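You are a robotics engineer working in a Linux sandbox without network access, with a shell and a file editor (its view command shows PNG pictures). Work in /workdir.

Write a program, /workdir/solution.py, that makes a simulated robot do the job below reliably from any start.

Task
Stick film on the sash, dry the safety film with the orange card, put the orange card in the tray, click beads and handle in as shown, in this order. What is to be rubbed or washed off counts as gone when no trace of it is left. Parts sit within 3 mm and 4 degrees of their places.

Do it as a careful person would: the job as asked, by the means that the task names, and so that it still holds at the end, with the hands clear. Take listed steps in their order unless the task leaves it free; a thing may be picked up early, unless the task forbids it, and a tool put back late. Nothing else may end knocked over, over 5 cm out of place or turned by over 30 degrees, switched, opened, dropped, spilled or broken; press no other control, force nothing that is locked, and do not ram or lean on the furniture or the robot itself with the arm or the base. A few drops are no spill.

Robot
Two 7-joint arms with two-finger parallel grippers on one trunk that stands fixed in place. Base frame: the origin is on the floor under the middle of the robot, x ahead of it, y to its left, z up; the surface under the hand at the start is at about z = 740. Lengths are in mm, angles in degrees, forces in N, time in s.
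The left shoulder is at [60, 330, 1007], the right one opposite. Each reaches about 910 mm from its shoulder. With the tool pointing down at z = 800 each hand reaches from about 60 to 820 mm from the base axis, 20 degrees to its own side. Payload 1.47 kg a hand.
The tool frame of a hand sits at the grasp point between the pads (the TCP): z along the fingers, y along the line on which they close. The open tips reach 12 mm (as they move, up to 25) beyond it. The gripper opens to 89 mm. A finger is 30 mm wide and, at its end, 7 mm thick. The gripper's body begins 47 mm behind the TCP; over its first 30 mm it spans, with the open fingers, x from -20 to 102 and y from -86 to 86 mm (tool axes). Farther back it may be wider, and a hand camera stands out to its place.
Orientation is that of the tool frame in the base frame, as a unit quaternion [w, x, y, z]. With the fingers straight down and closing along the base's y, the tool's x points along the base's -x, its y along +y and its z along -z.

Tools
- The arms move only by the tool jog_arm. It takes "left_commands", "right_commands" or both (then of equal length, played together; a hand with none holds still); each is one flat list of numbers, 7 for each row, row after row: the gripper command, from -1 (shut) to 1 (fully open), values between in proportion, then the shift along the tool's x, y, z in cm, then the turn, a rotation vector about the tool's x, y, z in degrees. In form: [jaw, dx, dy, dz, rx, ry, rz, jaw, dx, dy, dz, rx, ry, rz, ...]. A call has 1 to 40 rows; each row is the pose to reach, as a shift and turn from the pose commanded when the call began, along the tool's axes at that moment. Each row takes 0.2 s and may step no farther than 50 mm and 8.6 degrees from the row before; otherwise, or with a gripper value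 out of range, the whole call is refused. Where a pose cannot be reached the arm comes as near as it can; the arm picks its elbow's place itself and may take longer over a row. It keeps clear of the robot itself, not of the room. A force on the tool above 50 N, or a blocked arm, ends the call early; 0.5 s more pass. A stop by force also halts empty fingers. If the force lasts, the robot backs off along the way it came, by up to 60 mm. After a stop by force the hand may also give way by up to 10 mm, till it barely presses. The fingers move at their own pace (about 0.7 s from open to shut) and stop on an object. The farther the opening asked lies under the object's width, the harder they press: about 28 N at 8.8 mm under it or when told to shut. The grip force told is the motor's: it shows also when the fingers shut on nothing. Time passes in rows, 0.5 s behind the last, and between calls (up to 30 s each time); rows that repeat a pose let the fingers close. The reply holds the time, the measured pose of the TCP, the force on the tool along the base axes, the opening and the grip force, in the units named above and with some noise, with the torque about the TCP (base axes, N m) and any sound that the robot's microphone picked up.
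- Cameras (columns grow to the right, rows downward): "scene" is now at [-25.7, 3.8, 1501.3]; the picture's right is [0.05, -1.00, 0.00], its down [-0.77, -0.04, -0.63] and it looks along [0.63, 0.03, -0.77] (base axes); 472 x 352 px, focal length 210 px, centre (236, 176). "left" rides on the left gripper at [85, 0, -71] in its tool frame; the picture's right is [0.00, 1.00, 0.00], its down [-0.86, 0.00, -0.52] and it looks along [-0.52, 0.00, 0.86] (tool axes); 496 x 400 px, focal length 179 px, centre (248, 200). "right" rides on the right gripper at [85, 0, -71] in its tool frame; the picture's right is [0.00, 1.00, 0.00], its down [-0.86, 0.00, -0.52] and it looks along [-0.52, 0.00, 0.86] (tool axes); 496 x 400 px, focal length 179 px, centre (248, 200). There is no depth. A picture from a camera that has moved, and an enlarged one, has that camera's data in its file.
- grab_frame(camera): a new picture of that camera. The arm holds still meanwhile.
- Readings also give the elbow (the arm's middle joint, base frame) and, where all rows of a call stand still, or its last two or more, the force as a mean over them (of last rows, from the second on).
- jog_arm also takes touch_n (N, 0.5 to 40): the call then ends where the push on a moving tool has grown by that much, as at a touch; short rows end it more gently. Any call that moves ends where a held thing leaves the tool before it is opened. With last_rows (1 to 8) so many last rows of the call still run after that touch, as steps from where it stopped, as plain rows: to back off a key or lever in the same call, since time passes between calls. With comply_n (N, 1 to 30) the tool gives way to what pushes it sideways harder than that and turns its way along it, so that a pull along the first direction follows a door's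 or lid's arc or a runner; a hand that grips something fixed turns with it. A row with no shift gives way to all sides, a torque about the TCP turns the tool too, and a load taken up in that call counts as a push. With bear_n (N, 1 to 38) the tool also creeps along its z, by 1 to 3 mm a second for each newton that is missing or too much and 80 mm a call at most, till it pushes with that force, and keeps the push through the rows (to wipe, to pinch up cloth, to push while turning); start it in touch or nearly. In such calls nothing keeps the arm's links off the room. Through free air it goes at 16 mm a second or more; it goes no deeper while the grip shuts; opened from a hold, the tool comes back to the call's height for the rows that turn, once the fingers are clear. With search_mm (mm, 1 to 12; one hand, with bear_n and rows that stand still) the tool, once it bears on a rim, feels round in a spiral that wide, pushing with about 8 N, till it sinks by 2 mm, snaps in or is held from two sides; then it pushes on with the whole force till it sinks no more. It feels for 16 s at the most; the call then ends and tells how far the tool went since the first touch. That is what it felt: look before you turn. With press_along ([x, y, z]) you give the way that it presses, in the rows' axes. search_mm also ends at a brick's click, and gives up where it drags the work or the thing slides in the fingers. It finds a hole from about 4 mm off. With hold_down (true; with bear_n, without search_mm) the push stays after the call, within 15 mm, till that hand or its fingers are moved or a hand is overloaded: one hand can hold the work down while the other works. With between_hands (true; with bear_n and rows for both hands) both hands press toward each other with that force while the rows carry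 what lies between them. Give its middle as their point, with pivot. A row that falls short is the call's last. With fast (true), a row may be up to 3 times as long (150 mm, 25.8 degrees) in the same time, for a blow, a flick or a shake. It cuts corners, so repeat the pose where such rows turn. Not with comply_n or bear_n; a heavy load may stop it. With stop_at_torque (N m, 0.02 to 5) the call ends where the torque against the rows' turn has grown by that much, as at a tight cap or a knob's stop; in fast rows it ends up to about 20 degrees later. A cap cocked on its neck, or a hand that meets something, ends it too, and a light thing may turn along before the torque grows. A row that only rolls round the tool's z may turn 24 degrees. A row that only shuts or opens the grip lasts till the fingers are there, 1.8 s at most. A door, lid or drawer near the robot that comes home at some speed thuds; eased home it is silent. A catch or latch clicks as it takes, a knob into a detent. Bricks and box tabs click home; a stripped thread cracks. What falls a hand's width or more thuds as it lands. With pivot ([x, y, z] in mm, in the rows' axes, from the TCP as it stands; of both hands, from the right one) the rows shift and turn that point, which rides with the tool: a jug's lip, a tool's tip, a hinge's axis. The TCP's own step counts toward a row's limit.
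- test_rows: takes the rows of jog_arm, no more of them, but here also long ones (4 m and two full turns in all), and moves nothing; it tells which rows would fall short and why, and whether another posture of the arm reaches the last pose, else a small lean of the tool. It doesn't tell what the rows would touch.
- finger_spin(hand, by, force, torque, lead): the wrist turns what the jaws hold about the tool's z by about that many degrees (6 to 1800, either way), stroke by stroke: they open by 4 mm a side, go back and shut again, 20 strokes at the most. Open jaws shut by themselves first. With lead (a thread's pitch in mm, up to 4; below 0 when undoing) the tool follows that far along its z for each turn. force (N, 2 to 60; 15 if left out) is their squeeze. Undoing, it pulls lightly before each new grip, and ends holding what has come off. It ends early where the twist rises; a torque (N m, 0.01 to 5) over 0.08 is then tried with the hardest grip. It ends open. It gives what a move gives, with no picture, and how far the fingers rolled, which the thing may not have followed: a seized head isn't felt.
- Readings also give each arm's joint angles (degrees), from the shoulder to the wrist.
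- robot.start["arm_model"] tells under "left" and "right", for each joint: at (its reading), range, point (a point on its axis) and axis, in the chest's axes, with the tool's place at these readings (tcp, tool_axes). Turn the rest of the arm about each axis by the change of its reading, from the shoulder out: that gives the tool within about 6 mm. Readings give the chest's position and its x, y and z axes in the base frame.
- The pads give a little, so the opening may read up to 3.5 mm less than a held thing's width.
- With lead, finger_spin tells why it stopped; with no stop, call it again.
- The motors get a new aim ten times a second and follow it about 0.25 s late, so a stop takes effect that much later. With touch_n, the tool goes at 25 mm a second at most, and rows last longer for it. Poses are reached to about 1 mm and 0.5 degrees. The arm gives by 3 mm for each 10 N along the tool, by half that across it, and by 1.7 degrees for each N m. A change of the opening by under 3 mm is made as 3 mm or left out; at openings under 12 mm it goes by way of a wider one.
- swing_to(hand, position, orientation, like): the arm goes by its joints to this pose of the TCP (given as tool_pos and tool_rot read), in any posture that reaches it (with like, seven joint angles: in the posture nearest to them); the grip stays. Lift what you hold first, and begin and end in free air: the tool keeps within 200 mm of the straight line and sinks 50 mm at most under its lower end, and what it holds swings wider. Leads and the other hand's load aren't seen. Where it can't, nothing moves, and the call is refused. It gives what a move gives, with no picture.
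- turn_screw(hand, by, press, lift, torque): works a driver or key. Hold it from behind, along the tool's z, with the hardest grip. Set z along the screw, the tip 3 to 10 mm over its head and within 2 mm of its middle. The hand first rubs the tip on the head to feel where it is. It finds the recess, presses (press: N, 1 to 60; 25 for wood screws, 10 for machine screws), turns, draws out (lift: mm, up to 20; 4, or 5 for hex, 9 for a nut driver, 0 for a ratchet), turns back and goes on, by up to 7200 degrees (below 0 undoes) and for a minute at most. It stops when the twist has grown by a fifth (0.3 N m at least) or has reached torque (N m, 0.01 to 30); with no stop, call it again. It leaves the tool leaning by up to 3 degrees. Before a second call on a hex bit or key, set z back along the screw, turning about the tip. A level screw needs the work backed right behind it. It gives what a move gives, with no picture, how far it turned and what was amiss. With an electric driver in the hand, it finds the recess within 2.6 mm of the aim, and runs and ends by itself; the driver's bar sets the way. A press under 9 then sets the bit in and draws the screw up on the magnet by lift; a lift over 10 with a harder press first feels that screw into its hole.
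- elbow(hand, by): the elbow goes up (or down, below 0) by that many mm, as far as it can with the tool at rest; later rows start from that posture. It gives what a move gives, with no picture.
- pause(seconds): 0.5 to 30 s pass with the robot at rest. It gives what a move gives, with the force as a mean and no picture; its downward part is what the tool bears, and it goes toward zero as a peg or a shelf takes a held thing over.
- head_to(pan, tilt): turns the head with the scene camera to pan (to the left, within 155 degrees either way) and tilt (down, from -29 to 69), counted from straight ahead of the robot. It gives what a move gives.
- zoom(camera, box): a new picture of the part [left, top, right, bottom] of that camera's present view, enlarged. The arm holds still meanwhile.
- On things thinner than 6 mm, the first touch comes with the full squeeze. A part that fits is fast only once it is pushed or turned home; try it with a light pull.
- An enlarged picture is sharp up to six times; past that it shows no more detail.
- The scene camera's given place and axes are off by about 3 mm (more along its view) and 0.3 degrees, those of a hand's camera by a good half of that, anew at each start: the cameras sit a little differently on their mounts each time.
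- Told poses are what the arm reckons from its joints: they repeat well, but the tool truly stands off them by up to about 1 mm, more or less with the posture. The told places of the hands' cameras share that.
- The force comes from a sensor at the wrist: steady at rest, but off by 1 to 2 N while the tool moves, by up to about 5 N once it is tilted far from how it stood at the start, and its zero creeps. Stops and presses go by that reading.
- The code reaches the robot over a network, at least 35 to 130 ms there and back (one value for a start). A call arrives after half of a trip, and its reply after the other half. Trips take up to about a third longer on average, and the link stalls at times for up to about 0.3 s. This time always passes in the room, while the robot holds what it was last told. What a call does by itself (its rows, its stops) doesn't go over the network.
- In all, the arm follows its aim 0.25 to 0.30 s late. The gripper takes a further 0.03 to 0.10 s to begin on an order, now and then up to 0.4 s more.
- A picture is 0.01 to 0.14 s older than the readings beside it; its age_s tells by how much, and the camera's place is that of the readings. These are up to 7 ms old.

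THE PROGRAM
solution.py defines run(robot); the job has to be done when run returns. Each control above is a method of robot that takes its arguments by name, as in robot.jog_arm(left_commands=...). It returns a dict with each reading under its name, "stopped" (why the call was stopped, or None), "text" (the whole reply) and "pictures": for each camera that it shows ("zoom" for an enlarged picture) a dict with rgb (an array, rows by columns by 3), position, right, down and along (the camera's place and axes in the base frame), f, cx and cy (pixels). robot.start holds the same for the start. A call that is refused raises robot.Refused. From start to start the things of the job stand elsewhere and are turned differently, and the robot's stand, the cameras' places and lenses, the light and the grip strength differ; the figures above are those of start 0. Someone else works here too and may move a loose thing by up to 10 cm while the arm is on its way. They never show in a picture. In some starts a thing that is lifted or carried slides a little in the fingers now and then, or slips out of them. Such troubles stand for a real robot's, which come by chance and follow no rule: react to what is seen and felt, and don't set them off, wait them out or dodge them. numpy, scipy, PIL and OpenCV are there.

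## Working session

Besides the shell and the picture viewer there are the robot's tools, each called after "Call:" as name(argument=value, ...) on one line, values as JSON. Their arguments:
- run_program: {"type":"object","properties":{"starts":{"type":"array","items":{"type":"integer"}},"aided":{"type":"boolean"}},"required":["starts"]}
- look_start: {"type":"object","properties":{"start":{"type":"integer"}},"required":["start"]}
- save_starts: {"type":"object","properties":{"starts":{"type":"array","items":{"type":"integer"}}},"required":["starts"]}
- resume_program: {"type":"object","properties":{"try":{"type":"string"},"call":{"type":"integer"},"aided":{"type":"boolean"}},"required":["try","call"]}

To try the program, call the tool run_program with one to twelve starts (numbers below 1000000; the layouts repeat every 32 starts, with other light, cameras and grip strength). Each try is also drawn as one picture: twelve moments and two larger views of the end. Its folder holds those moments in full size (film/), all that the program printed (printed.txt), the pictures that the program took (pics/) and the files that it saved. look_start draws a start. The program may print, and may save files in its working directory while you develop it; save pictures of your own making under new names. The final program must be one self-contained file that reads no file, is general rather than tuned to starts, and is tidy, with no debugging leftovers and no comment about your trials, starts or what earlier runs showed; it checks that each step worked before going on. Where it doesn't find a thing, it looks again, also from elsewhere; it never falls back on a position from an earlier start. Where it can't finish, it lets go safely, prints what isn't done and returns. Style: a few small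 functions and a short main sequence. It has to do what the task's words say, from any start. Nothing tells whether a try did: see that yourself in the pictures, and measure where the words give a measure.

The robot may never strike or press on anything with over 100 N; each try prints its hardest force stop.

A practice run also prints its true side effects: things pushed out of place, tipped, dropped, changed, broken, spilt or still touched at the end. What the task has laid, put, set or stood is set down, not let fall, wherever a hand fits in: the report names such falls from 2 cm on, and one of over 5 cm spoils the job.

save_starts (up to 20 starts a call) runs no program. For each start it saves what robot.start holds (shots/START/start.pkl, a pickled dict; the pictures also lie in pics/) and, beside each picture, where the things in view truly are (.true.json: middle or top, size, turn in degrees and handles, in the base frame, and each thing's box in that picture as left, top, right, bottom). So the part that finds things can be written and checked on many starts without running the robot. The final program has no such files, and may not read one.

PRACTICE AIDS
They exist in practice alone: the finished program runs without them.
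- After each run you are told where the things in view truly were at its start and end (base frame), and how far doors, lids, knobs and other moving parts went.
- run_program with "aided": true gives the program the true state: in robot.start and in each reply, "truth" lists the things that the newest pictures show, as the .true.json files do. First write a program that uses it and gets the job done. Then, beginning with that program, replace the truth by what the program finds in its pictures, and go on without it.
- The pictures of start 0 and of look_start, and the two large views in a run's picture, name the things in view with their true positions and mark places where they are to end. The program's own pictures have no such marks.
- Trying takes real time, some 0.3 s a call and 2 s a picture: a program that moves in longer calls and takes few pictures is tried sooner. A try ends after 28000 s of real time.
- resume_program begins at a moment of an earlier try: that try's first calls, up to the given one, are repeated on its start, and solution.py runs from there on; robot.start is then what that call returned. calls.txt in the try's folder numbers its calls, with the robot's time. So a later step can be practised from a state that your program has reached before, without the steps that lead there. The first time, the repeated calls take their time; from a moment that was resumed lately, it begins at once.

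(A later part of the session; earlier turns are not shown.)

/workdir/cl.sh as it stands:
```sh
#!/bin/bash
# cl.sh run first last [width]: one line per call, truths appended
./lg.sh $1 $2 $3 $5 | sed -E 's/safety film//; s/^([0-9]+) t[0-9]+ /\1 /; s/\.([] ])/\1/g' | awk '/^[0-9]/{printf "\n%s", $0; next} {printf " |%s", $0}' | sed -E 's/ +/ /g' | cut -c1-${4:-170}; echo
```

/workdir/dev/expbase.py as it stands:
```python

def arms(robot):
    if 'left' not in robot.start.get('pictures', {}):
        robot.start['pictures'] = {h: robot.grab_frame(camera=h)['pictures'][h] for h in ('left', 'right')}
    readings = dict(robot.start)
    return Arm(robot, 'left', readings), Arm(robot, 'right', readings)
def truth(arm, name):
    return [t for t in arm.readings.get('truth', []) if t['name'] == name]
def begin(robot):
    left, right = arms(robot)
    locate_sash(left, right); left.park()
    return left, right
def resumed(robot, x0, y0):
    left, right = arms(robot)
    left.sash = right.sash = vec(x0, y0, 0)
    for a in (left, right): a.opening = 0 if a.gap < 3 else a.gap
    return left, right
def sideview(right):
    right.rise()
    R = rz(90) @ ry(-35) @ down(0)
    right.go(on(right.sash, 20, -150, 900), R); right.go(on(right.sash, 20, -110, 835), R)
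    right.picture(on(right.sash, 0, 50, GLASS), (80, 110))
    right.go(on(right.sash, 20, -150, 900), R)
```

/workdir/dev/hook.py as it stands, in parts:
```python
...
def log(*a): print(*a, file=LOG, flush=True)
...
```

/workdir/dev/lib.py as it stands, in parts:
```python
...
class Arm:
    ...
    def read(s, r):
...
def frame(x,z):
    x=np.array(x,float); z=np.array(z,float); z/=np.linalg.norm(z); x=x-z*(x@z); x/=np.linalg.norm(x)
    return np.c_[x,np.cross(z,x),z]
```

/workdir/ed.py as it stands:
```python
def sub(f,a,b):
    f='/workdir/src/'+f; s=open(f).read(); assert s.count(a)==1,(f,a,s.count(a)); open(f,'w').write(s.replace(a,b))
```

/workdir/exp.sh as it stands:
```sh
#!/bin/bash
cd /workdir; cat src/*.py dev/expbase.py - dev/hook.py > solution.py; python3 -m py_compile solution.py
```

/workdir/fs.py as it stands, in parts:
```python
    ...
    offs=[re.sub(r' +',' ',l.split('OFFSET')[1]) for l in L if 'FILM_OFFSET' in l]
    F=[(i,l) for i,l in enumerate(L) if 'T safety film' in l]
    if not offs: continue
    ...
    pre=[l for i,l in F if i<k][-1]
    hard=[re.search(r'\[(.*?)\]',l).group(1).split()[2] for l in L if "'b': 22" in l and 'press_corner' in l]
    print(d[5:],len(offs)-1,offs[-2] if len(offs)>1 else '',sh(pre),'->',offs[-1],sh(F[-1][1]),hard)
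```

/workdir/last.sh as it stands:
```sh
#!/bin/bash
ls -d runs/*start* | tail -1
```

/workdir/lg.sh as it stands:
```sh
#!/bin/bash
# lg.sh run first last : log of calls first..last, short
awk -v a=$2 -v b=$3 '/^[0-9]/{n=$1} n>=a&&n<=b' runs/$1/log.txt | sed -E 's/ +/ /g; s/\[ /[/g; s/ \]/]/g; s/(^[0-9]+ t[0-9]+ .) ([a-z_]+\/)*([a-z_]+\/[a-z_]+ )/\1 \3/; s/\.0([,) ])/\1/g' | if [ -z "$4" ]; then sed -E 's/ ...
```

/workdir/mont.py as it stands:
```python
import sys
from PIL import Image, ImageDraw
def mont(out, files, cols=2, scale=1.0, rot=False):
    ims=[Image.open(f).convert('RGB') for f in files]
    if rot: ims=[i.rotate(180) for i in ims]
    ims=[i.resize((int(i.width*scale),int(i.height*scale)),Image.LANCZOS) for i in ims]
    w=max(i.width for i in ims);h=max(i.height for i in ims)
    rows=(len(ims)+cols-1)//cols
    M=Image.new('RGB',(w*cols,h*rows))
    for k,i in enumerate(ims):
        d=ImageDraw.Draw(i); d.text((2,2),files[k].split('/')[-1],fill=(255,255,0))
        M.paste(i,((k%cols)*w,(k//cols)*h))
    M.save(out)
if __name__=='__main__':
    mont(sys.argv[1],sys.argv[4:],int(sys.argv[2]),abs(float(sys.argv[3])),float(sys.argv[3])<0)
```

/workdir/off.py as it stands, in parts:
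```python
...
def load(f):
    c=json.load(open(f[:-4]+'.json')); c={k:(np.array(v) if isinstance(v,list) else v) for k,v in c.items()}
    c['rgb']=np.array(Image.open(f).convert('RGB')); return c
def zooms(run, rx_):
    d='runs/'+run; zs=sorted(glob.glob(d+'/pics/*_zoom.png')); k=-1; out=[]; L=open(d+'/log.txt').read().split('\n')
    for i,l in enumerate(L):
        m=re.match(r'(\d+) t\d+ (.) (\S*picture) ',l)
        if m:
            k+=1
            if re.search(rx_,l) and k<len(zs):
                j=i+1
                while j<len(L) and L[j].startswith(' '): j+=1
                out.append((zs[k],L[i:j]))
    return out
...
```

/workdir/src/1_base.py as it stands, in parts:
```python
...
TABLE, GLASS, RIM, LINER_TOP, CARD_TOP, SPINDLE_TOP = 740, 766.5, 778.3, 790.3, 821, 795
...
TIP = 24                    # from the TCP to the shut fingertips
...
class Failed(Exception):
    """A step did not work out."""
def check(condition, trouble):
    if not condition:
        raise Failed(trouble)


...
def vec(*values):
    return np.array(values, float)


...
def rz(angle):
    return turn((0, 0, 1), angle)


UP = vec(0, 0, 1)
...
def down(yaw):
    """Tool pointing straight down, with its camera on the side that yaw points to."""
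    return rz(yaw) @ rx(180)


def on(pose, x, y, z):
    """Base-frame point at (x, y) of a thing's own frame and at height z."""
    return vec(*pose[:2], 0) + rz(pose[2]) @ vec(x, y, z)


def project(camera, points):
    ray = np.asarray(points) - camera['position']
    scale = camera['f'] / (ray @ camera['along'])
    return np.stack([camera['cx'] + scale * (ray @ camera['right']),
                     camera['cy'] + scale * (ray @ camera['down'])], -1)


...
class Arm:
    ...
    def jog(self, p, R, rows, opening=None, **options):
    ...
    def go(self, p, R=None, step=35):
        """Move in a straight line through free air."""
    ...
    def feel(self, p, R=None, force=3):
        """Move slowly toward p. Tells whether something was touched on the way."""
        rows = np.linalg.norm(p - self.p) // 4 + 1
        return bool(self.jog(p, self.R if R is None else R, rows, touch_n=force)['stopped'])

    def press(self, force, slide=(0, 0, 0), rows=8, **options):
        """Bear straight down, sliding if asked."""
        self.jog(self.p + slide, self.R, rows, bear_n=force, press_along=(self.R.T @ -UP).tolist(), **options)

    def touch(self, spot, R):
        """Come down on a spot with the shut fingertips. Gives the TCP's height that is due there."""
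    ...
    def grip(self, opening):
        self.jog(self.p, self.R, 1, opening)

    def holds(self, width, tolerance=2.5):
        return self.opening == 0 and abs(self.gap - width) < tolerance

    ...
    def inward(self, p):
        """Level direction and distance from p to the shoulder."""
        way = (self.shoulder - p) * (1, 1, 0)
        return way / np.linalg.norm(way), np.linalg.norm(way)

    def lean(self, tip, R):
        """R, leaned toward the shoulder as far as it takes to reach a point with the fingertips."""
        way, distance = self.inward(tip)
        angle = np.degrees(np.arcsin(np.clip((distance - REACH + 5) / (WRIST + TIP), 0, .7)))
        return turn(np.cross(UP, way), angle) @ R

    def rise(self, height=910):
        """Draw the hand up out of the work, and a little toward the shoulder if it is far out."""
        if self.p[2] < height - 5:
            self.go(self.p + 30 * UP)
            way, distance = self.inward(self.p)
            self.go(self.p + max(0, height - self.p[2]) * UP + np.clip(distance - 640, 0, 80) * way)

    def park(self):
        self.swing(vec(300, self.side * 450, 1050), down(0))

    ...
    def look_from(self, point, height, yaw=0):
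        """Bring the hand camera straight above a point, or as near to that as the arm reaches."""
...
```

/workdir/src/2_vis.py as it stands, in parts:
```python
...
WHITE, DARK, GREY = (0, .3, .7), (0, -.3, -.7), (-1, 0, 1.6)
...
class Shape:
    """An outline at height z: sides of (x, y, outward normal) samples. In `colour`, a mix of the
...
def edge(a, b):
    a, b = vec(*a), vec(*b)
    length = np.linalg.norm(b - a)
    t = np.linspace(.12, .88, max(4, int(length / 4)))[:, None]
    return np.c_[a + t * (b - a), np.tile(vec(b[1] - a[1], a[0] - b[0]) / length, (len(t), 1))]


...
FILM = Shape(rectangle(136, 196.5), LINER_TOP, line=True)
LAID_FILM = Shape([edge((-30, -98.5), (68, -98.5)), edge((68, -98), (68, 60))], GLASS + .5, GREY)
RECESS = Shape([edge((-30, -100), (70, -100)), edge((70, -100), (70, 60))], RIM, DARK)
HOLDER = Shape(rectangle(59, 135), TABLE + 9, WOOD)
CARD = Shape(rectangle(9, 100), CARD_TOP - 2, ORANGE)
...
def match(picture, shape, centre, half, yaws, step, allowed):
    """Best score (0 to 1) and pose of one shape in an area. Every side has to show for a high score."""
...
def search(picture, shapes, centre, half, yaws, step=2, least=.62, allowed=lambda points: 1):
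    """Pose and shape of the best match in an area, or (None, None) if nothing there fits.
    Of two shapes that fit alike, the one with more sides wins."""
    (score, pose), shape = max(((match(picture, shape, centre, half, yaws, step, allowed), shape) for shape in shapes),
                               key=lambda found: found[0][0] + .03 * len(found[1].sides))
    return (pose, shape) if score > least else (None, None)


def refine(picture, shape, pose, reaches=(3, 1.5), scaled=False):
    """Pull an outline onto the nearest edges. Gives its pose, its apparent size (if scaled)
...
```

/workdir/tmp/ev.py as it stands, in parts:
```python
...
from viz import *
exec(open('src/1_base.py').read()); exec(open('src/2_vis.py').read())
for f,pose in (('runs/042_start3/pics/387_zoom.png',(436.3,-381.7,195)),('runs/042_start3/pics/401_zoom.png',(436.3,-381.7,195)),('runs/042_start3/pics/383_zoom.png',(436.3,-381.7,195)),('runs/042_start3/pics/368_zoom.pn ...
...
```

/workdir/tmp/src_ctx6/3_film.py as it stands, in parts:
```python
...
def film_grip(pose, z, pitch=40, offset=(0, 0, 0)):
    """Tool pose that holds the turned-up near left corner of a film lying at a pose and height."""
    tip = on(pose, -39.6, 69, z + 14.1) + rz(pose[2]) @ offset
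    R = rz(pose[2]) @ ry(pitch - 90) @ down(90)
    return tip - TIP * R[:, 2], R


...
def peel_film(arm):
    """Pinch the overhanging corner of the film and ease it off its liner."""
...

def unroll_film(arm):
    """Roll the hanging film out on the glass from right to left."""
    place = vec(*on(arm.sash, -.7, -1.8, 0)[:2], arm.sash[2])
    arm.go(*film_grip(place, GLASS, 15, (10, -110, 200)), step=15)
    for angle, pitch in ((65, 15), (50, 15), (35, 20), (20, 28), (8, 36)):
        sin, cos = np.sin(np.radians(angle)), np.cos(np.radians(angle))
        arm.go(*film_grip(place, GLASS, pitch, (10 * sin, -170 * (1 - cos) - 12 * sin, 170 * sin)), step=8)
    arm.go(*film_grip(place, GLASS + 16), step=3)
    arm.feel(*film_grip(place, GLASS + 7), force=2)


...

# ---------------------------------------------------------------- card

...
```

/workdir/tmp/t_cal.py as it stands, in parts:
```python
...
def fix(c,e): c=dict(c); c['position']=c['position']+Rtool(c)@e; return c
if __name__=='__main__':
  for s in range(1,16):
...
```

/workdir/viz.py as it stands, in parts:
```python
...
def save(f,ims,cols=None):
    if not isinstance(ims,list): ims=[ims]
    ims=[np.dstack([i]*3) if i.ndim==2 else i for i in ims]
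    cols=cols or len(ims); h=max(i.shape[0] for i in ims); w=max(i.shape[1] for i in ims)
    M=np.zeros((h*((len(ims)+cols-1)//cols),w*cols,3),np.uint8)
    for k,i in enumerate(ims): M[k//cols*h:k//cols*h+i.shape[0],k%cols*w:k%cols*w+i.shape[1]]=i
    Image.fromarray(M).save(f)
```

Call:
resume_program(try="051_start97", call=44, aided=true)

```text
start 97: the program ran to its end; ended at 135 s after 44 calls; force stops 0; side effects: sash film is still touched; picture: runs/054_start97/film.png
truly, at the start (base frame, mm): safety film middle [644.0, 210.0, 790.0], turned -90.0 degrees; orange card middle [463.0, 135.0, 785.0], turned -90.0 degrees; tray top [458.0, 302.0, 744.0], turned -87.0 degrees; long bead middle [491.0, -311.0, 745.0], turned -4.0 degrees; short bead middle [538.0, -455.0, 745.0], turned -3.0 degrees; long bead middle [738.0, -444.0, 750.0], turned -94.0 degrees; short bead middle [439.0, -118.0, 745.0], turned -1.0 degrees; sash handle middle [788.0, -418.0, 749.0], turned 104.0 degrees; small sash middle [590.0, -100.0, 773.0], turned -90.0 degrees; drip tray middle [458.0, 302.0, 751.0], turned -87.0 degrees
truly, at the end (base frame, mm): safety film middle [617.0, -169.0, 924.0], turned -67.0 degrees; orange card middle [463.0, 135.0, 785.0], turned -90.0 degrees; long bead middle [491.0, -311.0, 745.0], turned -4.0 degrees; short bead middle [538.0, -455.0, 745.0], turned -3.0 degrees; long bead middle [738.0, -444.0, 750.0], turned -94.0 degrees; short bead middle [439.0, -118.0, 745.0], turned -1.0 degrees; sash handle middle [788.0, -418.0, 749.0], turned 104.0 degrees; small sash middle [590.0, -100.0, 773.0], turned -90.0 degrees; sash leaflet middle [925.0, -105.0, 873.0], turned -90.0 degrees
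```

```bash
cd /workdir; r=$(basename $(./last.sh)); ./cl.sh $r 1 99 200 | grep -E " l |OFFSET|press|feel" | sed -E 's/ rel \[[^]]*\]//g; s/\| refine[^|]*//g';  python3 mont.py tmp/m.png 2 1 $(ls runs/$r/pics/*_zoom.png | tail -8 | sed -n '1,2p;7,8p')
```

```text
12 r film_offset/picture [542.5 -120 929.4] F [0 0 0] gap 88.7 | FILM_OFFSET [0.74 -1.55 -0.08]
16 r touch/feel {'t': 3} [635.2 -172.7 790.3] F [0 0 1] gap 0 TOUCH | T (591, -101, 785) -90 8 (766, 803)
17 r press_corner/press {'b': 7} [635.2 -172.6 790.3] F [-1 0 6] gap 0 
23 r film_offset/picture [541.9 -120.1 929.7] F [1 0 0] gap 0 | FILM_OFFSET [1.04 -0.45 -0.36]
24 l [532.4 -32.7 803.9] F [4 -3 0] gap 0.7 | T (590, -101, 785) -90 10 (766, 804)
25 r film_offset/picture [542 -120.1 929.5] F [1 0 0] gap 0 | FILM_OFFSET [1.06 -0.37 -0.46]
26 l [532.3 -32.6 803.9] F [8 -8 -1] gap 0.3 | T (590, -101, 785) -90 11 (766, 804)
27 r film_offset/picture [542.1 -120.2 929.5] F [1 0 0] gap 0 | FILM_OFFSET [1.1 -0.22 -0.41]
28 l [529.7 -29 804] F [6 -4 0] gap 0.3 | T (588, -97, 785) -90 7 (766, 804)
29 r film_offset/picture [542.1 -120.2 929.5] F [1 0 0] gap 0 | FILM_OFFSET [-1.57 2.44 0.04]
37 l [528.2 -32.1 817.6] F [0 -1 0] gap 0.3 | T (588, -99, 792) -89 19 (766, 818)
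38 l [532.1 -45.1 850.2] F [0 0 0] gap 0.7 | T (593, -104, 809) -92 40 (766, 851)
39 l [533.1 -69 886.5] F [1 0 0] gap 0.7 | T (603, -118, 827) -81 46 (766, 887)
40 l [534.9 -101 916.9] F [1 0 0] gap 0.7 | T (614, -130, 853) -67 60 (786, 920)
41 l [536.4 -139.9 939.8] F [0 0 1] gap 0.7 | T (616, -169, 876) -67 60 (809, 943)
42 l [537.2 -140.9 988] F [0 -1 0] gap 0.7 | T (617, -169, 924) -67 61 (856, 991)
```

View /workdir/tmp/m.png

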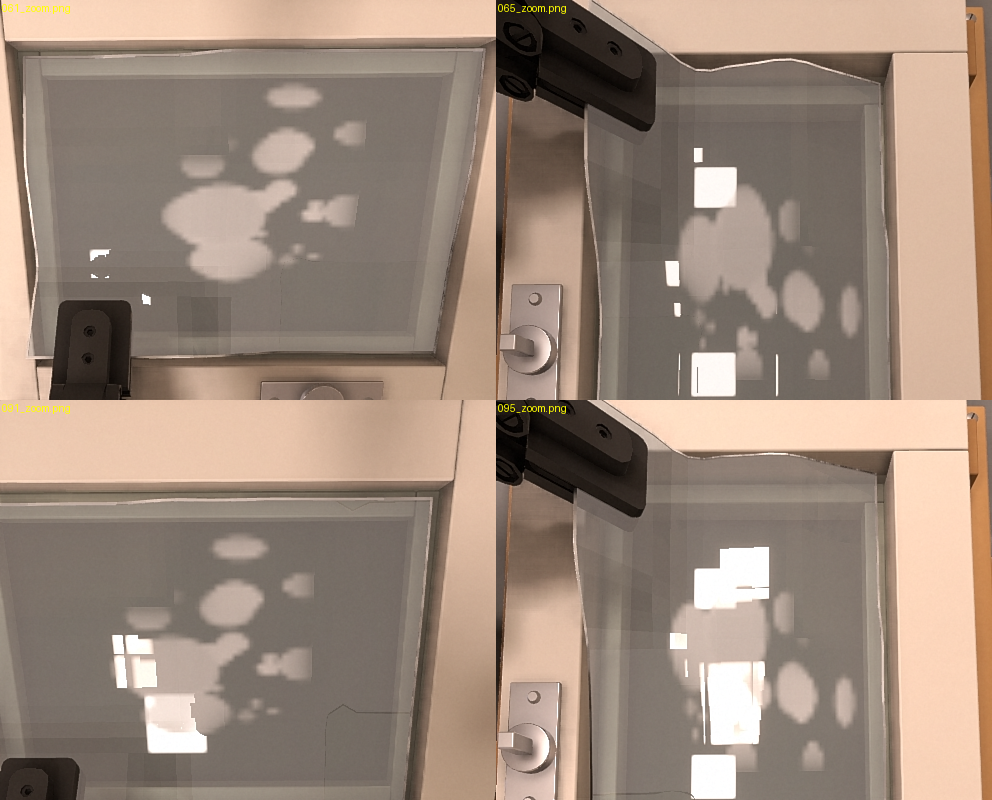

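```bash
cd /workdir; cat off.py; cat > tmp/fe.py <<'E'
import sys,re,glob; sys.path.insert(0,'/workdir')
from off import *
def cases():
    for d in sorted(glob.glob('runs/0[45][167]_*')):
        try: L=open(d+'/log.txt').read().split('\n')
        except: continue
        zs=sorted(glob.glob(d+'/pics/*_zoom.png')); k=-1; got=None; T=None
        for i,l in enumerate(L):
            if 'T safety film' in l: T=l
            m=re.match(r'(\d+) t\d+ (.) (\S*picture) ',l)
            if m:
                k+=1
                if 'stick_film/film_offset' in l:
                    rec=[x for x in L[i+1:i+5] if 'refine' in x][0]
                    got=(d,zs[k],vec(*map(float,re.search(r'\[(.*?)\]',rec).group(1).split())),vec(*map(float,re.search(r'\((.*?)\)',T).group(1).split(','))))
        if got: yield got
if __name__=='__main__':
    rows=[]
    for d,z,rec,T in cases():
        pic=load(z)
        rec=refine(pic,RECESS,rec,(5,3,1.5))[0]
        ys=np.arange(100,-104,-.25); xs=np.arange(74,62,-.2)
        P=on(rec,0,0,0)+np.stack([*np.meshgrid(xs,ys,indexing='ij'),np.full((len(xs),len(ys)),GLASS+.5)],-1)@rz(rec[2]).T
        px=(project(pic,P)-.5).astype(np.float32)
        im=cv2.remap(pic['rgb'],px[...,0],px[...,1],cv2.INTER_CUBIC); im=np.clip(im*(128/np.median(im)),0,255).astype(np.uint8)
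        im[20,::20]=(255,0,0)
        x0=round((T[0]-40)/50)*50+40
        cv2.putText(im,'%s %d'%(d[-3:],T[0]-x0),(2,55),0,.5,(255,255,0),1); rows.append(im)
    from PIL import Image
    Image.fromarray(np.vstack(rows[-16:])).save('tmp/m.png')
E
python3 tmp/fe.py
```

```text
import json,glob,re,sys,numpy as np,cv2
from PIL import Image
exec(''.join(open(f).read() for f in sorted(glob.glob('/workdir/src/*.py'))))
np.set_printoptions(precision=2,suppress=True,linewidth=160)
def load(f):
    c=json.load(open(f[:-4]+'.json')); c={k:(np.array(v) if isinstance(v,list) else v) for k,v in c.items()}
    c['rgb']=np.array(Image.open(f).convert('RGB')); return c
def zooms(run, rx_):
    d='runs/'+run; zs=sorted(glob.glob(d+'/pics/*_zoom.png')); k=-1; out=[]; L=open(d+'/log.txt').read().split('\n')
    for i,l in enumerate(L):
        m=re.match(r'(\d+) t\d+ (.) (\S*picture) ',l)
        if m:
            k+=1
            if re.search(rx_,l) and k<len(zs):
                j=i+1
                while j<len(L) and L[j].startswith(' '): j+=1
                out.append((zs[k],L[i:j]))
    return out
def nums(s): return np.array([float(x) for x in re.findall(r'-?\d+\.?\d*',s)])
ALL=lambda p:1
```

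View /workdir/tmp/m.png

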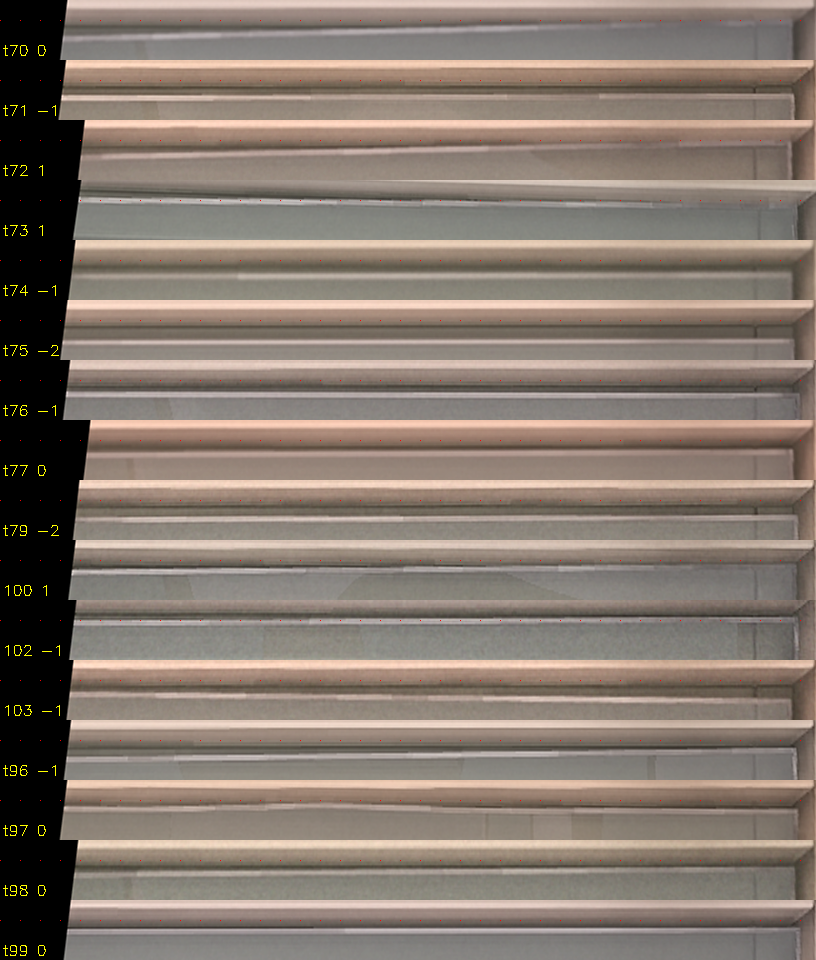

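```bash
cd /workdir; for d in runs/047_start7[1-5] runs/051_start10[0-3] runs/051_start9[689]; do grep -B40 "lay_film/grip" $d/log.txt | grep -E "^[0-9]+ t[0-9]+ l " | tail -2 | sed -E 's/ +/ /g; s/^[^[]*//; s/ gap.*//' | tr '\n' ' '; echo; done
python3 - <<'E'
from ed import sub
sub('2_vis.py', """LAID_FILM = Shape([edge((-30, -98.5), (68, -98.5)), edge((68, -98), (68, 60))], GLASS + .5, GREY)
RECESS = Shape([edge((-30, -100), (70, -100)), edge((70, -100), (70, 60))], RIM, DARK)
""", """FRAME_CORNER = Shape([edge((-45, -135), (105, -135)), edge((105, -135), (105, 100))], RIM)
LAID_FILM = Shape([edge((-30, -98.3), (68, -98.3)), edge((68.2, -98), (68.2, 60))], GLASS + .5, GREY)
STUCK_FILM = Shape([edge((0, -98.3), (68, -98.3)), edge((68.2, -110), (68.2, 110))], GLASS + .5, GREY)
""")
s=open('src/3_film.py').read()
a=s.index('def unroll_film'); b=s.index('# ---------------------------------------------------------------- card')
s=s[:a]+'''def unrolling(arm):
    """Tool poses that roll the hanging film out on the glass from right to left."""
    place = vec(*on(arm.sash, -.5, -1.8, 0)[:2], arm.sash[2])
    poses = [film_grip(place, GLASS, 15, (10, -110, 200))]
    for angle, pitch in ((65, 15), (50, 15), (35, 20), (20, 28), (8, 36)):
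        sin, cos = np.sin(np.radians(angle)), np.cos(np.radians(angle))
        poses.append(film_grip(place, GLASS, pitch, (10 * sin, -170 * (1 - cos) - 12 * sin, 170 * sin)))
    return poses + [film_grip(place, GLASS + 16), film_grip(place, GLASS + 7)]


def film_offset(arm, shape):
    """Pose of the laid film from its place on the sash, by its far and right edges."""
    picture = arm.picture(on(arm.sash, 35, -18, GLASS), (80, 125))
    sash = refine(picture, FRAME_CORNER, arm.sash, (5, 3, 1.5))[0]
    film, _, fit = refine(picture, shape, sash + (-2, 2, 0), (8, 3, 1.5))
    return film - sash if fit > .6 else None


def align_film(left, right):
    """Slide the wet film about with the left hand until the right camera sees it square in the recess.
    The film clings and then slips, so a move that it has not followed is not asked for twice."""
    right.look_from(on(right.sash, 20, -20, GLASS), 250)
    lag = np.zeros(3)
    for limit in np.linspace(1.2, 2.2, 8):
        offset = film_offset(right, LAID_FILM)
        if offset is None:
            break
        x, y, yaw = offset
        if max(abs(x - 1.7 * yaw - .3), y + 1.2 * abs(yaw), np.hypot(x, y) - 1) < limit:
            return True
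        centre = on(left.sash, 0, 0, 0)
        p = centre - (x, y + .6, 0) + rz(-yaw) @ (left.p - centre) - lag / 2
        left.jog(p, rz(-yaw) @ left.R, 2)
        lag += (p - left.p) * (1, 1, 0)
    return False


def smooth(arm, *spots):
    """Draw the shut fingertips over the film through some spots, which sticks it down with no slack
    left behind them. Tells whether it lay flat at each spot but the first."""
    spots = [on(arm.sash, x, y, GLASS) for x, y in spots]
    level = arm.touch(spots[0], arm.lean(max(spots, key=lambda spot: arm.inward(spot)[1]), down(arm.sash[2])))
    arm.press(7, rows=4)
    for start, end in zip(spots, spots[1:]):
        arm.press(7, end - start, rows=np.linalg.norm(end - start) // 6)
        if arm.p[2] > level + 2:
            return False
    return True


def is_placed(arm):
    """Whether the film, stuck along its far edge, is in its place and its free corner will clear the frame."""
    arm.look_from(on(arm.sash, 20, -20, GLASS), 250)
    offset = film_offset(arm, STUCK_FILM)
    if offset is None:
        return False
    x, y, yaw = offset
    return max(1.7 * yaw - x, y - 1.2 * yaw, np.hypot(x, y) - 1.1) < 1.5


def lay_film(left, right):
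    """Roll the film out and stick its far edge down. If it then lies amiss, peel it back and begin again."""
    poses = unrolling(left)
    for _ in range(5):
        left.go(*poses[0], step=15)
        for pose in poses[1:-1]:
            left.go(*pose, step=8)
        left.feel(*poses[-1], force=2)
        if align_film(left, right) and smooth(right, (45, -73), (45, 73)) and is_placed(right):
            return
        right.park()
        for pose in poses[-2::-1]:
            left.jog(*pose, 12, comply_n=4)
        check(left.holds(1, .85), 'the film slipped out of the fingers')
    raise Failed('the film will not lie square in the recess')


def stick_film(left, right):
    """The right hand holds the film down while the left lets go of it, and then sticks the rest of its rim."""
    if left.opening == 0:
        smooth(right, (45, 73))
        left.grip(12)
        left.go(left.p - 50 * left.R[:, 2], step=5)
    left.rise(940)
    left.go(left.p + (0, max(0, right.sash[1] + 250 - left.p[1]), 0))
    left.park()
    check(smooth(right, (45, 73), (-45, 73)) and smooth(right, (45, -73), (-45, -73)), 'the film does not lie flat')
    right.look_from(on(right.sash, 20, -20, GLASS), 250)
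    offset = film_offset(right, STUCK_FILM)
    check(offset is not None and np.hypot(*offset[:2]) < 3, 'the film is not in its place')
    right.park()


'''+s[b:]
open('src/3_film.py','w').write(s)
E
cat > tmp/e_film.py <<'E'
def run(robot):
    left, right = begin(robot)
    peel_film(left); lay_film(left, right); stick_film(left, right)
E
./exp.sh <<'E'
_ip = is_placed
def is_placed(arm):
    r = _ip(arm); is_placed.n += 1; log('      PLACED', r)
    return r and is_placed.n > 1
is_placed.n = 0
def run(robot):
    left, right = begin(robot)
    peel_film(left); lay_film(left, right); stick_film(left, right)
E
```

```text
[482.9 -31.6 810.1] F [0 0 0] [482.9 -30.8 809.1] F [0 0 0] 
[580.3 -32.7 806.5] F [ 0 -2 -2] [580.5 -32.5 806.4] F [ 0 -3 -3] 
[580. 66.8 803.6] F [-2 1 1] [580.2 66.3 804.1] F [-1 0 1] 
[532. -83.2 803.1] F [0 0 0] [532. -82.9 802.9] F [1 0 0] 
[481.5 -32.7 803.2] F [0 0 0] [481.9 -32.5 803.1] F [ 0 0 -1] 
[532.2 16.7 803.2] F [1 0 0] [532.4 16. 803.4] F [0 0 0] 
[480.3 17.4 802.8] F [0 0 0] [479. 15.8 801.5] F [0 0 0] 
[530.1 65.6 803.1] F [0 0 0] [530.7 65.9 801.9] F [0 0 0] 
[482.3 -28.7 802.7] F [0 0 0] [481.9 -28.4 802.5] F [0 0 0] 
[530.5 -33.2 802.5] F [0 0 0] [530.2 -32.6 803.2] F [0 0 0] 
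[530.7 67.8 803.3] F [-1 -1 0] [530.7 67.7 802.2] F [-1 -2 0] 
[480.1 -83.8 802.7] F [0 0 0] [480.4 -84. 801.9] F [-1 0 0] 
```

Call:
run_program(starts=[97,101,73,68], aided=true)

```text
start 97: the program ran to its end; ended at 170 s after 97 calls; force stops 1, the hardest at 50 N; side effects: sash film is still touched; picture: runs/055_start97/film.png
truly, at the start (base frame, mm): safety film middle [644.0, 210.0, 790.0], turned -90.0 degrees; orange card middle [463.0, 135.0, 785.0], turned -90.0 degrees; tray top [458.0, 302.0, 744.0], turned -87.0 degrees; long bead middle [491.0, -311.0, 745.0], turned -4.0 degrees; short bead middle [538.0, -455.0, 745.0], turned -3.0 degrees; long bead middle [738.0, -444.0, 750.0], turned -94.0 degrees; short bead middle [439.0, -118.0, 745.0], turned -1.0 degrees; sash handle middle [788.0, -418.0, 749.0], turned 104.0 degrees; small sash middle [590.0, -100.0, 773.0], turned -90.0 degrees; drip tray middle [458.0, 302.0, 751.0], turned -87.0 degrees
truly, at the end (base frame, mm): safety film middle [589.0, -99.0, 782.0], turned -90.0 degrees; orange card middle [463.0, 135.0, 785.0], turned -90.0 degrees; tray top [458.0, 302.0, 744.0], turned -87.0 degrees; long bead middle [491.0, -311.0, 745.0], turned -4.0 degrees; short bead middle [538.0, -455.0, 745.0], turned -3.0 degrees; long bead middle [738.0, -444.0, 750.0], turned -94.0 degrees; short bead middle [439.0, -118.0, 745.0], turned -1.0 degrees; sash handle middle [788.0, -418.0, 749.0], turned 104.0 degrees; small sash middle [590.0, -100.0, 773.0], turned -90.0 degrees; sash leaflet middle [925.0, -105.0, 873.0], turned -90.0 degrees; drip tray middle [458.0, 302.0, 751.0], turned -87.0 degrees; frame primer tub middle [1010.0, 200.0, 785.0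], turned -78.0 degrees
GAVE UP stopped in row 3 (right hand): the force on the tool passed its limit at 50 N (the readings are from after the stop); the commanded pose is now the measured one

start 101: the program ran to its end; ended at 163 s after 94 calls; force stops 1, the hardest at 50 N; side effects: sash film is still touched; picture: runs/055_start101/film.png
truly, at the start (base frame, mm): safety film middle [594.0, 260.0, 790.0], turned -90.0 degrees; orange card middle [413.0, 185.0, 785.0], turned -90.0 degrees; tray top [455.0, 372.0, 744.0], turned -56.0 degrees; long bead middle [480.0, -505.0, 745.0], turned -166.0 degrees; short bead middle [395.0, -396.0, 745.0], turned 136.0 degrees; long bead middle [758.0, -383.0, 745.0], turned -26.0 degrees; short bead middle [533.0, -356.0, 745.0], turned 79.0 degrees; sash handle middle [625.0, -327.0, 749.0], turned -94.0 degrees; drip tray middle [455.0, 372.0, 751.0], turned -56.0 degrees; small sash middle [540.0, -50.0, 773.0], turned -90.0 degrees
truly, at the end (base frame, mm): safety film middle [604.0, -61.0, 888.0], turned -87.0 degrees; orange card middle [413.0, 185.0, 785.0], turned -90.0 degrees; tray top [455.0, 372.0, 744.0], turned -56.0 degrees; long bead middle [480.0, -505.0, 745.0], turned -166.0 degrees; short bead middle [395.0, -396.0, 745.0], turned 136.0 degrees; long bead middle [758.0, -383.0, 745.0], turned -26.0 degrees; short bead middle [533.0, -356.0, 745.0], turned 79.0 degrees; sash handle middle [625.0, -327.0, 749.0], turned -94.0 degrees; small sash middle [540.0, -50.0, 773.0], turned -90.0 degrees; sash leaflet middle [780.0, -56.0, 873.0], turned -90.0 degrees; drip tray middle [455.0, 372.0, 751.0], turned -56.0 degrees
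GAVE UP stopped (left hand): the held thing left the tool; the commanded pose is now the measured one

start 73: the program ran to its end; ended at 102 s after 58 calls; force stops 0; side effects: none; picture: runs/055_start73/film.png
truly, at the start (base frame, mm): safety film middle [694.0, 310.0, 790.0], turned -90.0 degrees; orange card middle [513.0, 235.0, 785.0], turned -90.0 degrees; tray top [521.0, 414.0, 744.0], turned -102.0 degrees; long bead middle [560.0, -447.0, 745.0], turned -78.0 degrees; short bead middle [799.0, -334.0, 745.0], turned -170.0 degrees; long bead middle [674.0, -205.0, 745.0], turned -175.0 degrees; short bead middle [705.0, -311.0, 745.0], turned -143.0 degrees; sash handle middle [479.0, -224.0, 749.0], turned -102.0 degrees; drip tray middle [521.0, 414.0, 751.0], turned -102.0 degrees
truly, at the end (base frame, mm): safety film middle [634.0, 2.0, 815.0], turned -139.0 degrees; orange card middle [513.0, 235.0, 785.0], turned -90.0 degrees; tray top [521.0, 414.0, 744.0], turned -102.0 degrees; long bead middle [560.0, -447.0, 745.0], turned -78.0 degrees; short bead middle [799.0, -334.0, 745.0], turned -170.0 degrees; long bead middle [674.0, -205.0, 745.0], turned -175.0 degrees; short bead middle [705.0, -311.0, 745.0], turned -143.0 degrees; sash handle middle [479.0, -224.0, 749.0], turned -102.0 degrees; small sash middle [640.0, 0.0, 773.0], turned -90.0 degrees; sash leaflet middle [924.0, -18.0, 873.0], turned -89.0 degrees; drip tray middle [521.0, 414.0, 751.0], turned -102.0 degrees
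GAVE UP stopped (left hand): the held thing left the tool; the commanded pose is now the measured one

start 68: the program ran to its end; ended at 217 s after 120 calls; force stops 0; side effects: none; picture: runs/055_start68/film.png
truly, at the start (base frame, mm): safety film middle [644.0, 260.0, 790.0], turned -90.0 degrees; orange card middle [463.0, 185.0, 785.0], turned -90.0 degrees; tray top [508.0, 372.0, 744.0], turned -115.0 degrees; long bead middle [442.0, -283.0, 745.0], turned 100.0 degrees; short bead middle [421.0, -57.0, 745.0], turned 6.0 degrees; long bead middle [756.0, -291.0, 745.0], turned 71.0 degrees; short bead middle [577.0, -354.0, 745.0], turned 85.0 degrees; sash handle middle [598.0, -428.0, 749.0], turned -153.0 degrees; small sash middle [590.0, -50.0, 773.0], turned -90.0 degrees
truly, at the end (base frame, mm): safety film middle [591.0, -48.0, 768.0], turned -89.0 degrees; orange card middle [463.0, 185.0, 785.0], turned -90.0 degrees; tray top [508.0, 372.0, 744.0], turned -115.0 degrees; long bead middle [442.0, -283.0, 745.0], turned 100.0 degrees; short bead middle [421.0, -57.0, 745.0], turned 6.0 degrees; long bead middle [756.0, -291.0, 745.0], turned 71.0 degrees; short bead middle [577.0, -354.0, 745.0], turned 85.0 degrees; sash handle middle [598.0, -428.0, 749.0], turned -153.0 degrees; drip tray middle [508.0, 372.0, 751.0], turned -115.0 degrees
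```

```bash
cd /workdir; cat > fl.sh <<'E'
#!/bin/bash
./cl.sh $1 $2 $3 400 | grep -E " l |OFFSET|press|feel|stopped|FAILED" | sed -E 's/ rel \[[^]]*\]//g; s/\| refine[^|]*//g; s/(lay_film|film_offset|stick_film|smooth)\///; s/gap [0-9.]* //; s/\{.(.).: ([0-9]*)\}/\1\2/' | cut -c1-${4:-150}
E
chmod +x fl.sh; ./fl.sh 055_start97 41 99; ./fl.sh 055_start73 41 99
```

```text
41 l go [532.6 -32.8 811.7] F [2 -1 0] | T (590, -100, 789) -90 11 (766, 812)
42 l feel t2 [532.6 -31.9 803.7] F [1 0 1] TOUCH | T (590, -99, 785) -90 11 (766, 804)
45 r picture [540.9 -120.5 929.9] F [0 0 0] | FILM_OFFSET [0.88 0.74 -0.38]
46 l align_film [531.8 -32.9 804.7] F [2 3 1] | T (590, -100, 786) -90 12 (766, 805)
47 r picture [540.8 -120.3 929.9] F [0 0 0] | FILM_OFFSET [0.75 0.82 -0.27]
51 r touch/feel t3 [634.1 -172.4 790.3] F [0 0 0] TOUCH | T (589, -101, 786) -90 8 (766, 805)
52 r press b7 [634.3 -172.3 790.1] F [-4 0 8] | T (589, -101, 786) -90 9 (766, 805)
53 r press b7 [634.6 -29.2 790.4] F [0 -4 7] | T (591, -99, 786) -89 11 (766, 805)
59 r picture [540.5 -120.2 930.2] F [0 0 0] | FILM_OFFSET [-0 -0.08 0.12] | PLACED True
61 l lay_film [532.8 -32 812.6] F [1 0 0] | T (590, -99, 790) -92 14 (766, 813)
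62 l lay_film [532.9 -36.4 818.6] F [1 0 0] | T (591, -103, 793) -93 20 (766, 819)
63 l lay_film [533.4 -46.7 849.6] F [1 0 0] | T (589, -108, 808) -97 38 (766, 850)
64 l lay_film [533.7 -71.2 886.2] F [0 0 0] | T (593, -115, 827) -98 52 (766, 887)
65 l lay_film [535.7 -102.4 916.7] F [0 0 0] | T (599, -130, 853) -95 60 (788, 917)
66 l lay_film [536.2 -141.6 940.6] F [1 0 0] | T (599, -170, 877) -96 60 (812, 941)
67 l lay_film [538 -142.6 987.5] F [1 0 0] | T (600, -171, 923) -96 60 (859, 988)
68 l go [538 -142.7 986.4] F [1 0 0] | T (601, -170, 922) -96 60 (858, 987)
69 l go [537.3 -142.6 940.5] F [0 0 0] | T (600, -169, 876) -97 61 (811, 941)
70 l go [535.6 -101.4 917.1] F [1 0 0] | T (597, -129, 852) -98 60 (787, 917)
71 l go [533.6 -70.7 886.8] F [0 0 0] | T (593, -113, 827) -97 54 (767, 887)
72 l go [533.6 -47 849.7] F [1 0 0] 
73 l go [532.5 -36.3 819.2] F [0 0 0] | T (590, -103, 793) -95 24 (766, 819)
74 l go [532.9 -33.2 811.6] F [1 0 0] | T (590, -100, 789) -92 14 (766, 812)
75 l feel t2 [532.7 -31.9 803.3] F [0 0 0] | T (590, -100, 785) -91 7 (766, 803)
78 r picture [541 -120.1 930.1] F [0 0 0] | FILM_OFFSET [0.24 -0.12 -0.4]
82 r touch/feel t3 [634 -172.9 790.5] F [0 0 0] TOUCH | T (590, -99, 785) -90 6 (766, 803)
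83 r press b7 [634.6 -172.6 790.4] F [-3 -1 7] 
84 r press b7 [633.9 -28.3 790.3] F [0 -4 7] | T (591, -99, 785) -90 8 (766, 803)
90 r picture [540.7 -119.6 929.5] F [1 0 0] | FILM_OFFSET [0.35 0.15 -0.15] | PLACED True
94 r touch/feel t3 [633.5 -26.8 790.4] F [0 0 0] TOUCH | T (590, -99, 785) -90 8 (766, 803)
95 r press b7 [634 -26.6 790.3] F [-3 -2 8] | T (591, -99, 785) -90 9 (766, 803)
96 l grip [532.3 -31.8 803.1] F [0 1 0] | T (591, -99, 782) -90 10 (766, 798)
97 l go [528.8 -31.7 807.1] F [0 0 1] stopped in row 3 (right hand): the force on the tool passed its limit at 50 N (the readings are from after the s
41 l go [580.5 67.3 812] F [0 0 1] | T (639, 0, 789) -92 14 (766, 812)
42 l feel t2 [580.5 65.3 803.6] F [0 0 2] | T (640, -2, 785) -90 7 (766, 803)
45 r picture [590.7 -18.7 929.3] F [0 0 0] | FILM_OFFSET [-0.1 -1.3 -0.17]
49 r touch/feel t3 [681.2 -75 792.7] F [0 0 1] TOUCH
50 r press b7 [681.5 -74.9 792.4] F [-1 -1 7] 
51 r press b7 [679.8 72.9 792.1] F [-1 0 7] | T (653, -1, 803) -91 68 (762, 844)
57 r picture [589.8 -19 928.9] F [0 0 0] | FILM_OFFSET None | PLACED False
58 r park/swing [410.6 -404.4 1061.1] F [-4 -3 0] stopped (left hand): the held thing left the tool; the commanded pose is now the measured one | T (6
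```

```bash
cd /workdir; ./fl.sh 055_start101 41 99; ./fl.sh 055_start68 41 130
```

```text
41 l go [481.7 17.3 811.5] F [0 0 0] | T (539, -51, 789) -93 15 (766, 812)
42 l feel t2 [482.2 17.5 803.7] F [0 0 0] | T (539, -51, 785) -91 11 (766, 804)
45 r picture [491.8 -68.5 929.8] F [0 0 0] | FILM_OFFSET [0.37 -0.47 -1.33]
46 l align_film [480.1 16.2 803.1] F [0 3 0] | T (539, -51, 785) -90 11 (766, 803)
47 r picture [491.9 -68.6 929.7] F [0 0 0] | T (539, -51, 785) -90 11 (766, 804) | FILM_OFFSET [-0.08 -0.57 -0.61]
51 r touch/feel t3 [585.2 -122.5 791.4] F [0 0 0] TOUCH
52 r press b7 [585.6 -122.3 791.3] F [-4 -1 8] 
53 r press b7 [586.7 21.7 791.3] F [0 -4 7] | T (541, -50, 785) -89 9 (766, 803)
59 r picture [492.1 -69.7 928.5] F [0 0 0] | FILM_OFFSET [0.01 -1.36 0.92] | PLACED False
61 l lay_film [481.5 17.2 811.5] F [0 0 0] | T (539, -51, 789) -92 15 (766, 812)
62 l lay_film [482.4 13.4 818.9] F [-1 0 -1] | T (541, -53, 793) -95 26 (766, 819)
63 l lay_film [482.6 3.1 850.6] F [-1 0 -1] | T (539, -58, 809) -100 40 (766, 851)
64 l lay_film [483.7 -20.1 885.6] F [0 0 -1] | T (541, -70, 826) -105 52 (766, 886)
65 l lay_film [484.6 -53.5 917.1] F [0 0 -1] | T (518, -86, 845) -123 60 (766, 923)
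66 l lay_film [486.3 -91.2 941.3] F [0 0 -1] | T (519, -122, 868) -127 63 (788, 948)
67 l lay_film [486.7 -93.8 986.3] F [0 1 -1] | T (519, -123, 913) -128 64 (833, 993)
68 l go [487.9 -92.6 986.6] F [0 0 -1] | T (521, -122, 914) -127 63 (834, 994)
69 l go [485.7 -92.2 940.9] F [0 0 -1] | T (518, -121, 868) -128 64 (787, 948)
70 l go [484.3 -52.2 917] F [0 0 0] | T (517, -95, 851) -125 62 (778, 923)
71 l go [484.2 -20.7 886.6] F [1 0 -1] | T (517, -79, 827) -117 56 (766, 888)
72 l go [482 2.8 849.7] F [0 0 -1] | T (535, -61, 809) -100 43 (766, 851)
73 l go [482.5 13.5 818.3] F [-1 2 0] | T (544, -52, 793) -90 25 (766, 820)
74 l go [481.5 16 813] F [0 -2 0] | T (542, -50, 790) -90 16 (766, 814)
75 l feel t2 [481.6 16.3 811.2] F [-2 -1 0] TOUCH | T (542, -50, 789) -89 14 (766, 812)
78 r picture [492.3 -68.6 930.2] F [0 0 0] | FILM_OFFSET [0.47 -0.08 1.07]
79 l align_film [483.2 18 812.6] F [0 0 0] | T (542, -49, 790) -91 15 (766, 813)
80 r picture [492.4 -68.7 930.1] F [0 0 0] | FILM_OFFSET [0.99 1.48 0.18]
81 l align_film [482.2 16.9 812] F [-1 0 0] | T (540, -50, 790) -91 14 (766, 813)
82 r picture [492.3 -68.7 930.2] F [0 0 0] | T (541, -50, 790) -91 14 (766, 813) | FILM_OFFSET [0.12 0.5 -0.15]
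86 r touch/feel t3 [584.9 -122.4 791.3] F [0 0 0] TOUCH
87 r press b7 [585.4 -122.2 791.2] F [-3 0 7] | T (541, -50, 790) -91 13 (766, 813)
88 r press b7 [596.1 -37.5 807.6] F [3 -1 5] stopped in row 18 (right hand): the force on the tool passed its limit at 50 N (the readings are from aft
94 r park/swing [616 -46.8 946.9] F [0 0 -2] stopped (left hand): the held thing left the tool; the commanded pose is now the measured one | T (605, -
41 l go [532 17.5 811.9] F [0 1 -1] | T (590, -49, 789) -91 14 (766, 812)
42 l feel t2 [533.2 18.1 802.4] F [0 1 -1] | T (591, -49, 784) -90 6 (766, 802)
45 r picture [541.5 -68 929.8] F [0 0 0] | FILM_OFFSET [1.2 0.65 -0.02]
49 r touch/feel t3 [635.6 -122 791.5] F [0 0 1] TOUCH | T (591, -49, 785) -90 6 (766, 803)
50 r press b7 [636 -121.9 791.4] F [-3 -1 8] 
51 r press b7 [636.3 22.5 791.5] F [0 -4 7] | T (592, -48, 785) -89 9 (766, 803)
57 r picture [542.4 -68.1 929.4] F [0 0 0] | FILM_OFFSET [1.16 0.34 0.12] | PLACED True
59 l lay_film [532.5 18.6 812.3] F [0 1 -1] | T (590, -49, 789) -91 15 (766, 812)
60 l lay_film [532.4 13.4 818.2] F [0 1 -1] | T (592, -52, 792) -94 23 (766, 818)
61 l lay_film [533.4 3.4 849.9] F [0 1 -2] | T (588, -58, 808) -100 40 (766, 850)
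62 l lay_film [533.9 -19.6 886.1] F [0 1 -2] | T (589, -69, 826) -106 50 (766, 886)
63 l lay_film [535.5 -53 916.8] F [0 1 -2] | T (569, -86, 844) -126 61 (766, 921)
64 l lay_film [536.8 -91.6 941.1] F [0 1 -2] | T (567, -123, 868) -130 63 (788, 948)
65 l lay_film [538.3 -91.9 986.7] F [0 1 -2] | T (569, -123, 914) -130 63 (834, 993)
66 l go [538 -92.7 987] F [0 1 -2] | T (567, -124, 914) -131 63 (834, 994)
67 l go [536.6 -91 941.3] F [0 1 -2] | T (567, -122, 868) -130 63 (788, 948)
68 l go [534.7 -53.1 916.6] F [0 1 -2] | T (565, -99, 850) -129 62 (779, 921)
69 l go [534 -20.3 886.1] F [0 1 -2] | T (564, -81, 827) -120 55 (766, 887)
70 l go [532.8 3 850.1] F [0 1 -1] | T (581, -62, 808) -103 43 (766, 850)
71 l go [533.5 14.5 818.5] F [0 1 -1] | T (591, -52, 792) -93 21 (766, 818)
72 l go [532.1 16.7 812.1] F [0 1 -1] | T (590, -50, 789) -91 15 (766, 812)
73 l feel t2 [532.3 18.1 802.3] F [0 1 -1] 
76 r picture [542.4 -68 929.4] F [0 0 0] | FILM_OFFSET [1.04 0.55 0.12]
80 r touch/feel t3 [635.9 -121.7 791.5] F [1 0 0] TOUCH
81 r press b7 [636.2 -121.3 791.4] F [-1 -2 6] 
82 r press b7 [636 22.6 791.6] F [-1 -5 7] 
88 r picture [542.1 -68.9 928.7] F [0 0 0] | FILM_OFFSET [1 0.63 0.14] | PLACED True
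92 r touch/feel t3 [634.4 24.7 791.7] F [1 0 0] TOUCH | T (591, -49, 785) -90 8 (766, 803)
93 r press b7 [635.2 25 791.5] F [-3 -3 8] | T (592, -49, 785) -89 9 (766, 803)
94 l grip [532.9 18.4 803.5] F [0 1 -1] | T (592, -48, 781) -89 0 (766, 796)
95 l go [494.1 18.5 835.7] F [0 1 -1] | T (591, -48, 768) -89 0 (766, 769)
96 l rise/go [494.5 18.5 865.2] F [0 1 -1] 
97 l rise/go [494.3 18.9 940.2] F [0 1 -1] 
98 l go [494.3 200.2 940.5] F [0 1 -1] 
99 l park/swing [299.7 450 1049.8] F [0 0 0] 
104 r touch/feel t3 [635.3 24.5 791.6] F [1 0 0] TOUCH
105 r press b7 [635.6 24.6 791.5] F [-4 -3 8] 
106 r press b7 [550.8 23.5 791.5] F [5 0 8] 
111 r touch/feel t3 [636.1 -122.2 791.6] F [1 0 0] TOUCH
112 r press b7 [636.1 -122.1 791.5] F [-4 -2 8] 
113 r press b7 [549.7 -122.2 791.8] F [4 0 6] 
119 r picture [541.8 -68.2 928.6] F [1 0 0] | FILM_OFFSET [1.54 0.77 0.52]
```

```bash
cd /workdir; cat >> dev/expbase.py <<'E'
def auto(robot):
    left, right = arms(robot)
    p = left.p
    return resumed(robot, round((p[0] + 58 - 40) / 50) * 50 + 40, round((p[1] - 67) / 50) * 50)
E
./exp.sh <<'E'
def run(robot):
    left, right = auto(robot)
    def peek():
        right.look_from(on(right.sash, 20, -20, GLASS), 250); film_offset(right, STUCK_FILM)
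    peek()
    left.grip(12); film_offset(right, STUCK_FILM)
    for k in range(5):
        left.go(left.p - 10 * left.R[:, 2], step=5); film_offset(right, STUCK_FILM)
    left.rise(940); left.go(left.p + (0, max(0, right.sash[1] + 250 - left.p[1]), 0)); left.park()
    peek()
    for f, s in ((1, (4, 0, 0)), (1, (0, -4, 0)), (3, (-4, 0, 0))):
        spot = on(right.sash, 0, 0, GLASS); R = down(0); p = spot + TIP * UP
        right.grip(0); right.go(p + 10 * UP, R); right.feel(p - 5 * UP, R, force=f); right.press(f, vec(*s), rows=6); peek()
E
```

```text
(no output)
```

Call:
resume_program(try="051_start97", call=44, aided=true)

```text
start 97: the program ran to its end; ended at 129 s after 52 calls; force stops 0; side effects: none; picture: runs/056_start97/film.png
truly, at the start (base frame, mm): safety film middle [644.0, 210.0, 790.0], turned -90.0 degrees; orange card middle [463.0, 135.0, 785.0], turned -90.0 degrees; tray top [458.0, 302.0, 744.0], turned -87.0 degrees; long bead middle [491.0, -311.0, 745.0], turned -4.0 degrees; short bead middle [538.0, -455.0, 745.0], turned -3.0 degrees; long bead middle [738.0, -444.0, 750.0], turned -94.0 degrees; short bead middle [439.0, -118.0, 745.0], turned -1.0 degrees; sash handle middle [788.0, -418.0, 749.0], turned 104.0 degrees; small sash middle [590.0, -100.0, 773.0], turned -90.0 degrees; drip tray middle [458.0, 302.0, 751.0], turned -87.0 degrees
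truly, at the end (base frame, mm): safety film middle [589.0, -101.0, 767.0], turned -90.0 degrees; orange card middle [463.0, 135.0, 785.0], turned -90.0 degrees; tray top [458.0, 302.0, 744.0], turned -87.0 degrees; long bead middle [491.0, -311.0, 745.0], turned -4.0 degrees; short bead middle [538.0, -455.0, 745.0], turned -3.0 degrees; long bead middle [738.0, -444.0, 750.0], turned -94.0 degrees; short bead middle [439.0, -118.0, 745.0], turned -1.0 degrees; sash handle middle [788.0, -418.0, 749.0], turned 104.0 degrees; small sash middle [590.0, -100.0, 773.0], turned -90.0 degrees; drip tray middle [458.0, 302.0, 751.0], turned -87.0 degrees; sash leaflet middle [925.0, -105.0, 873.0], turned -90.0 degrees
```

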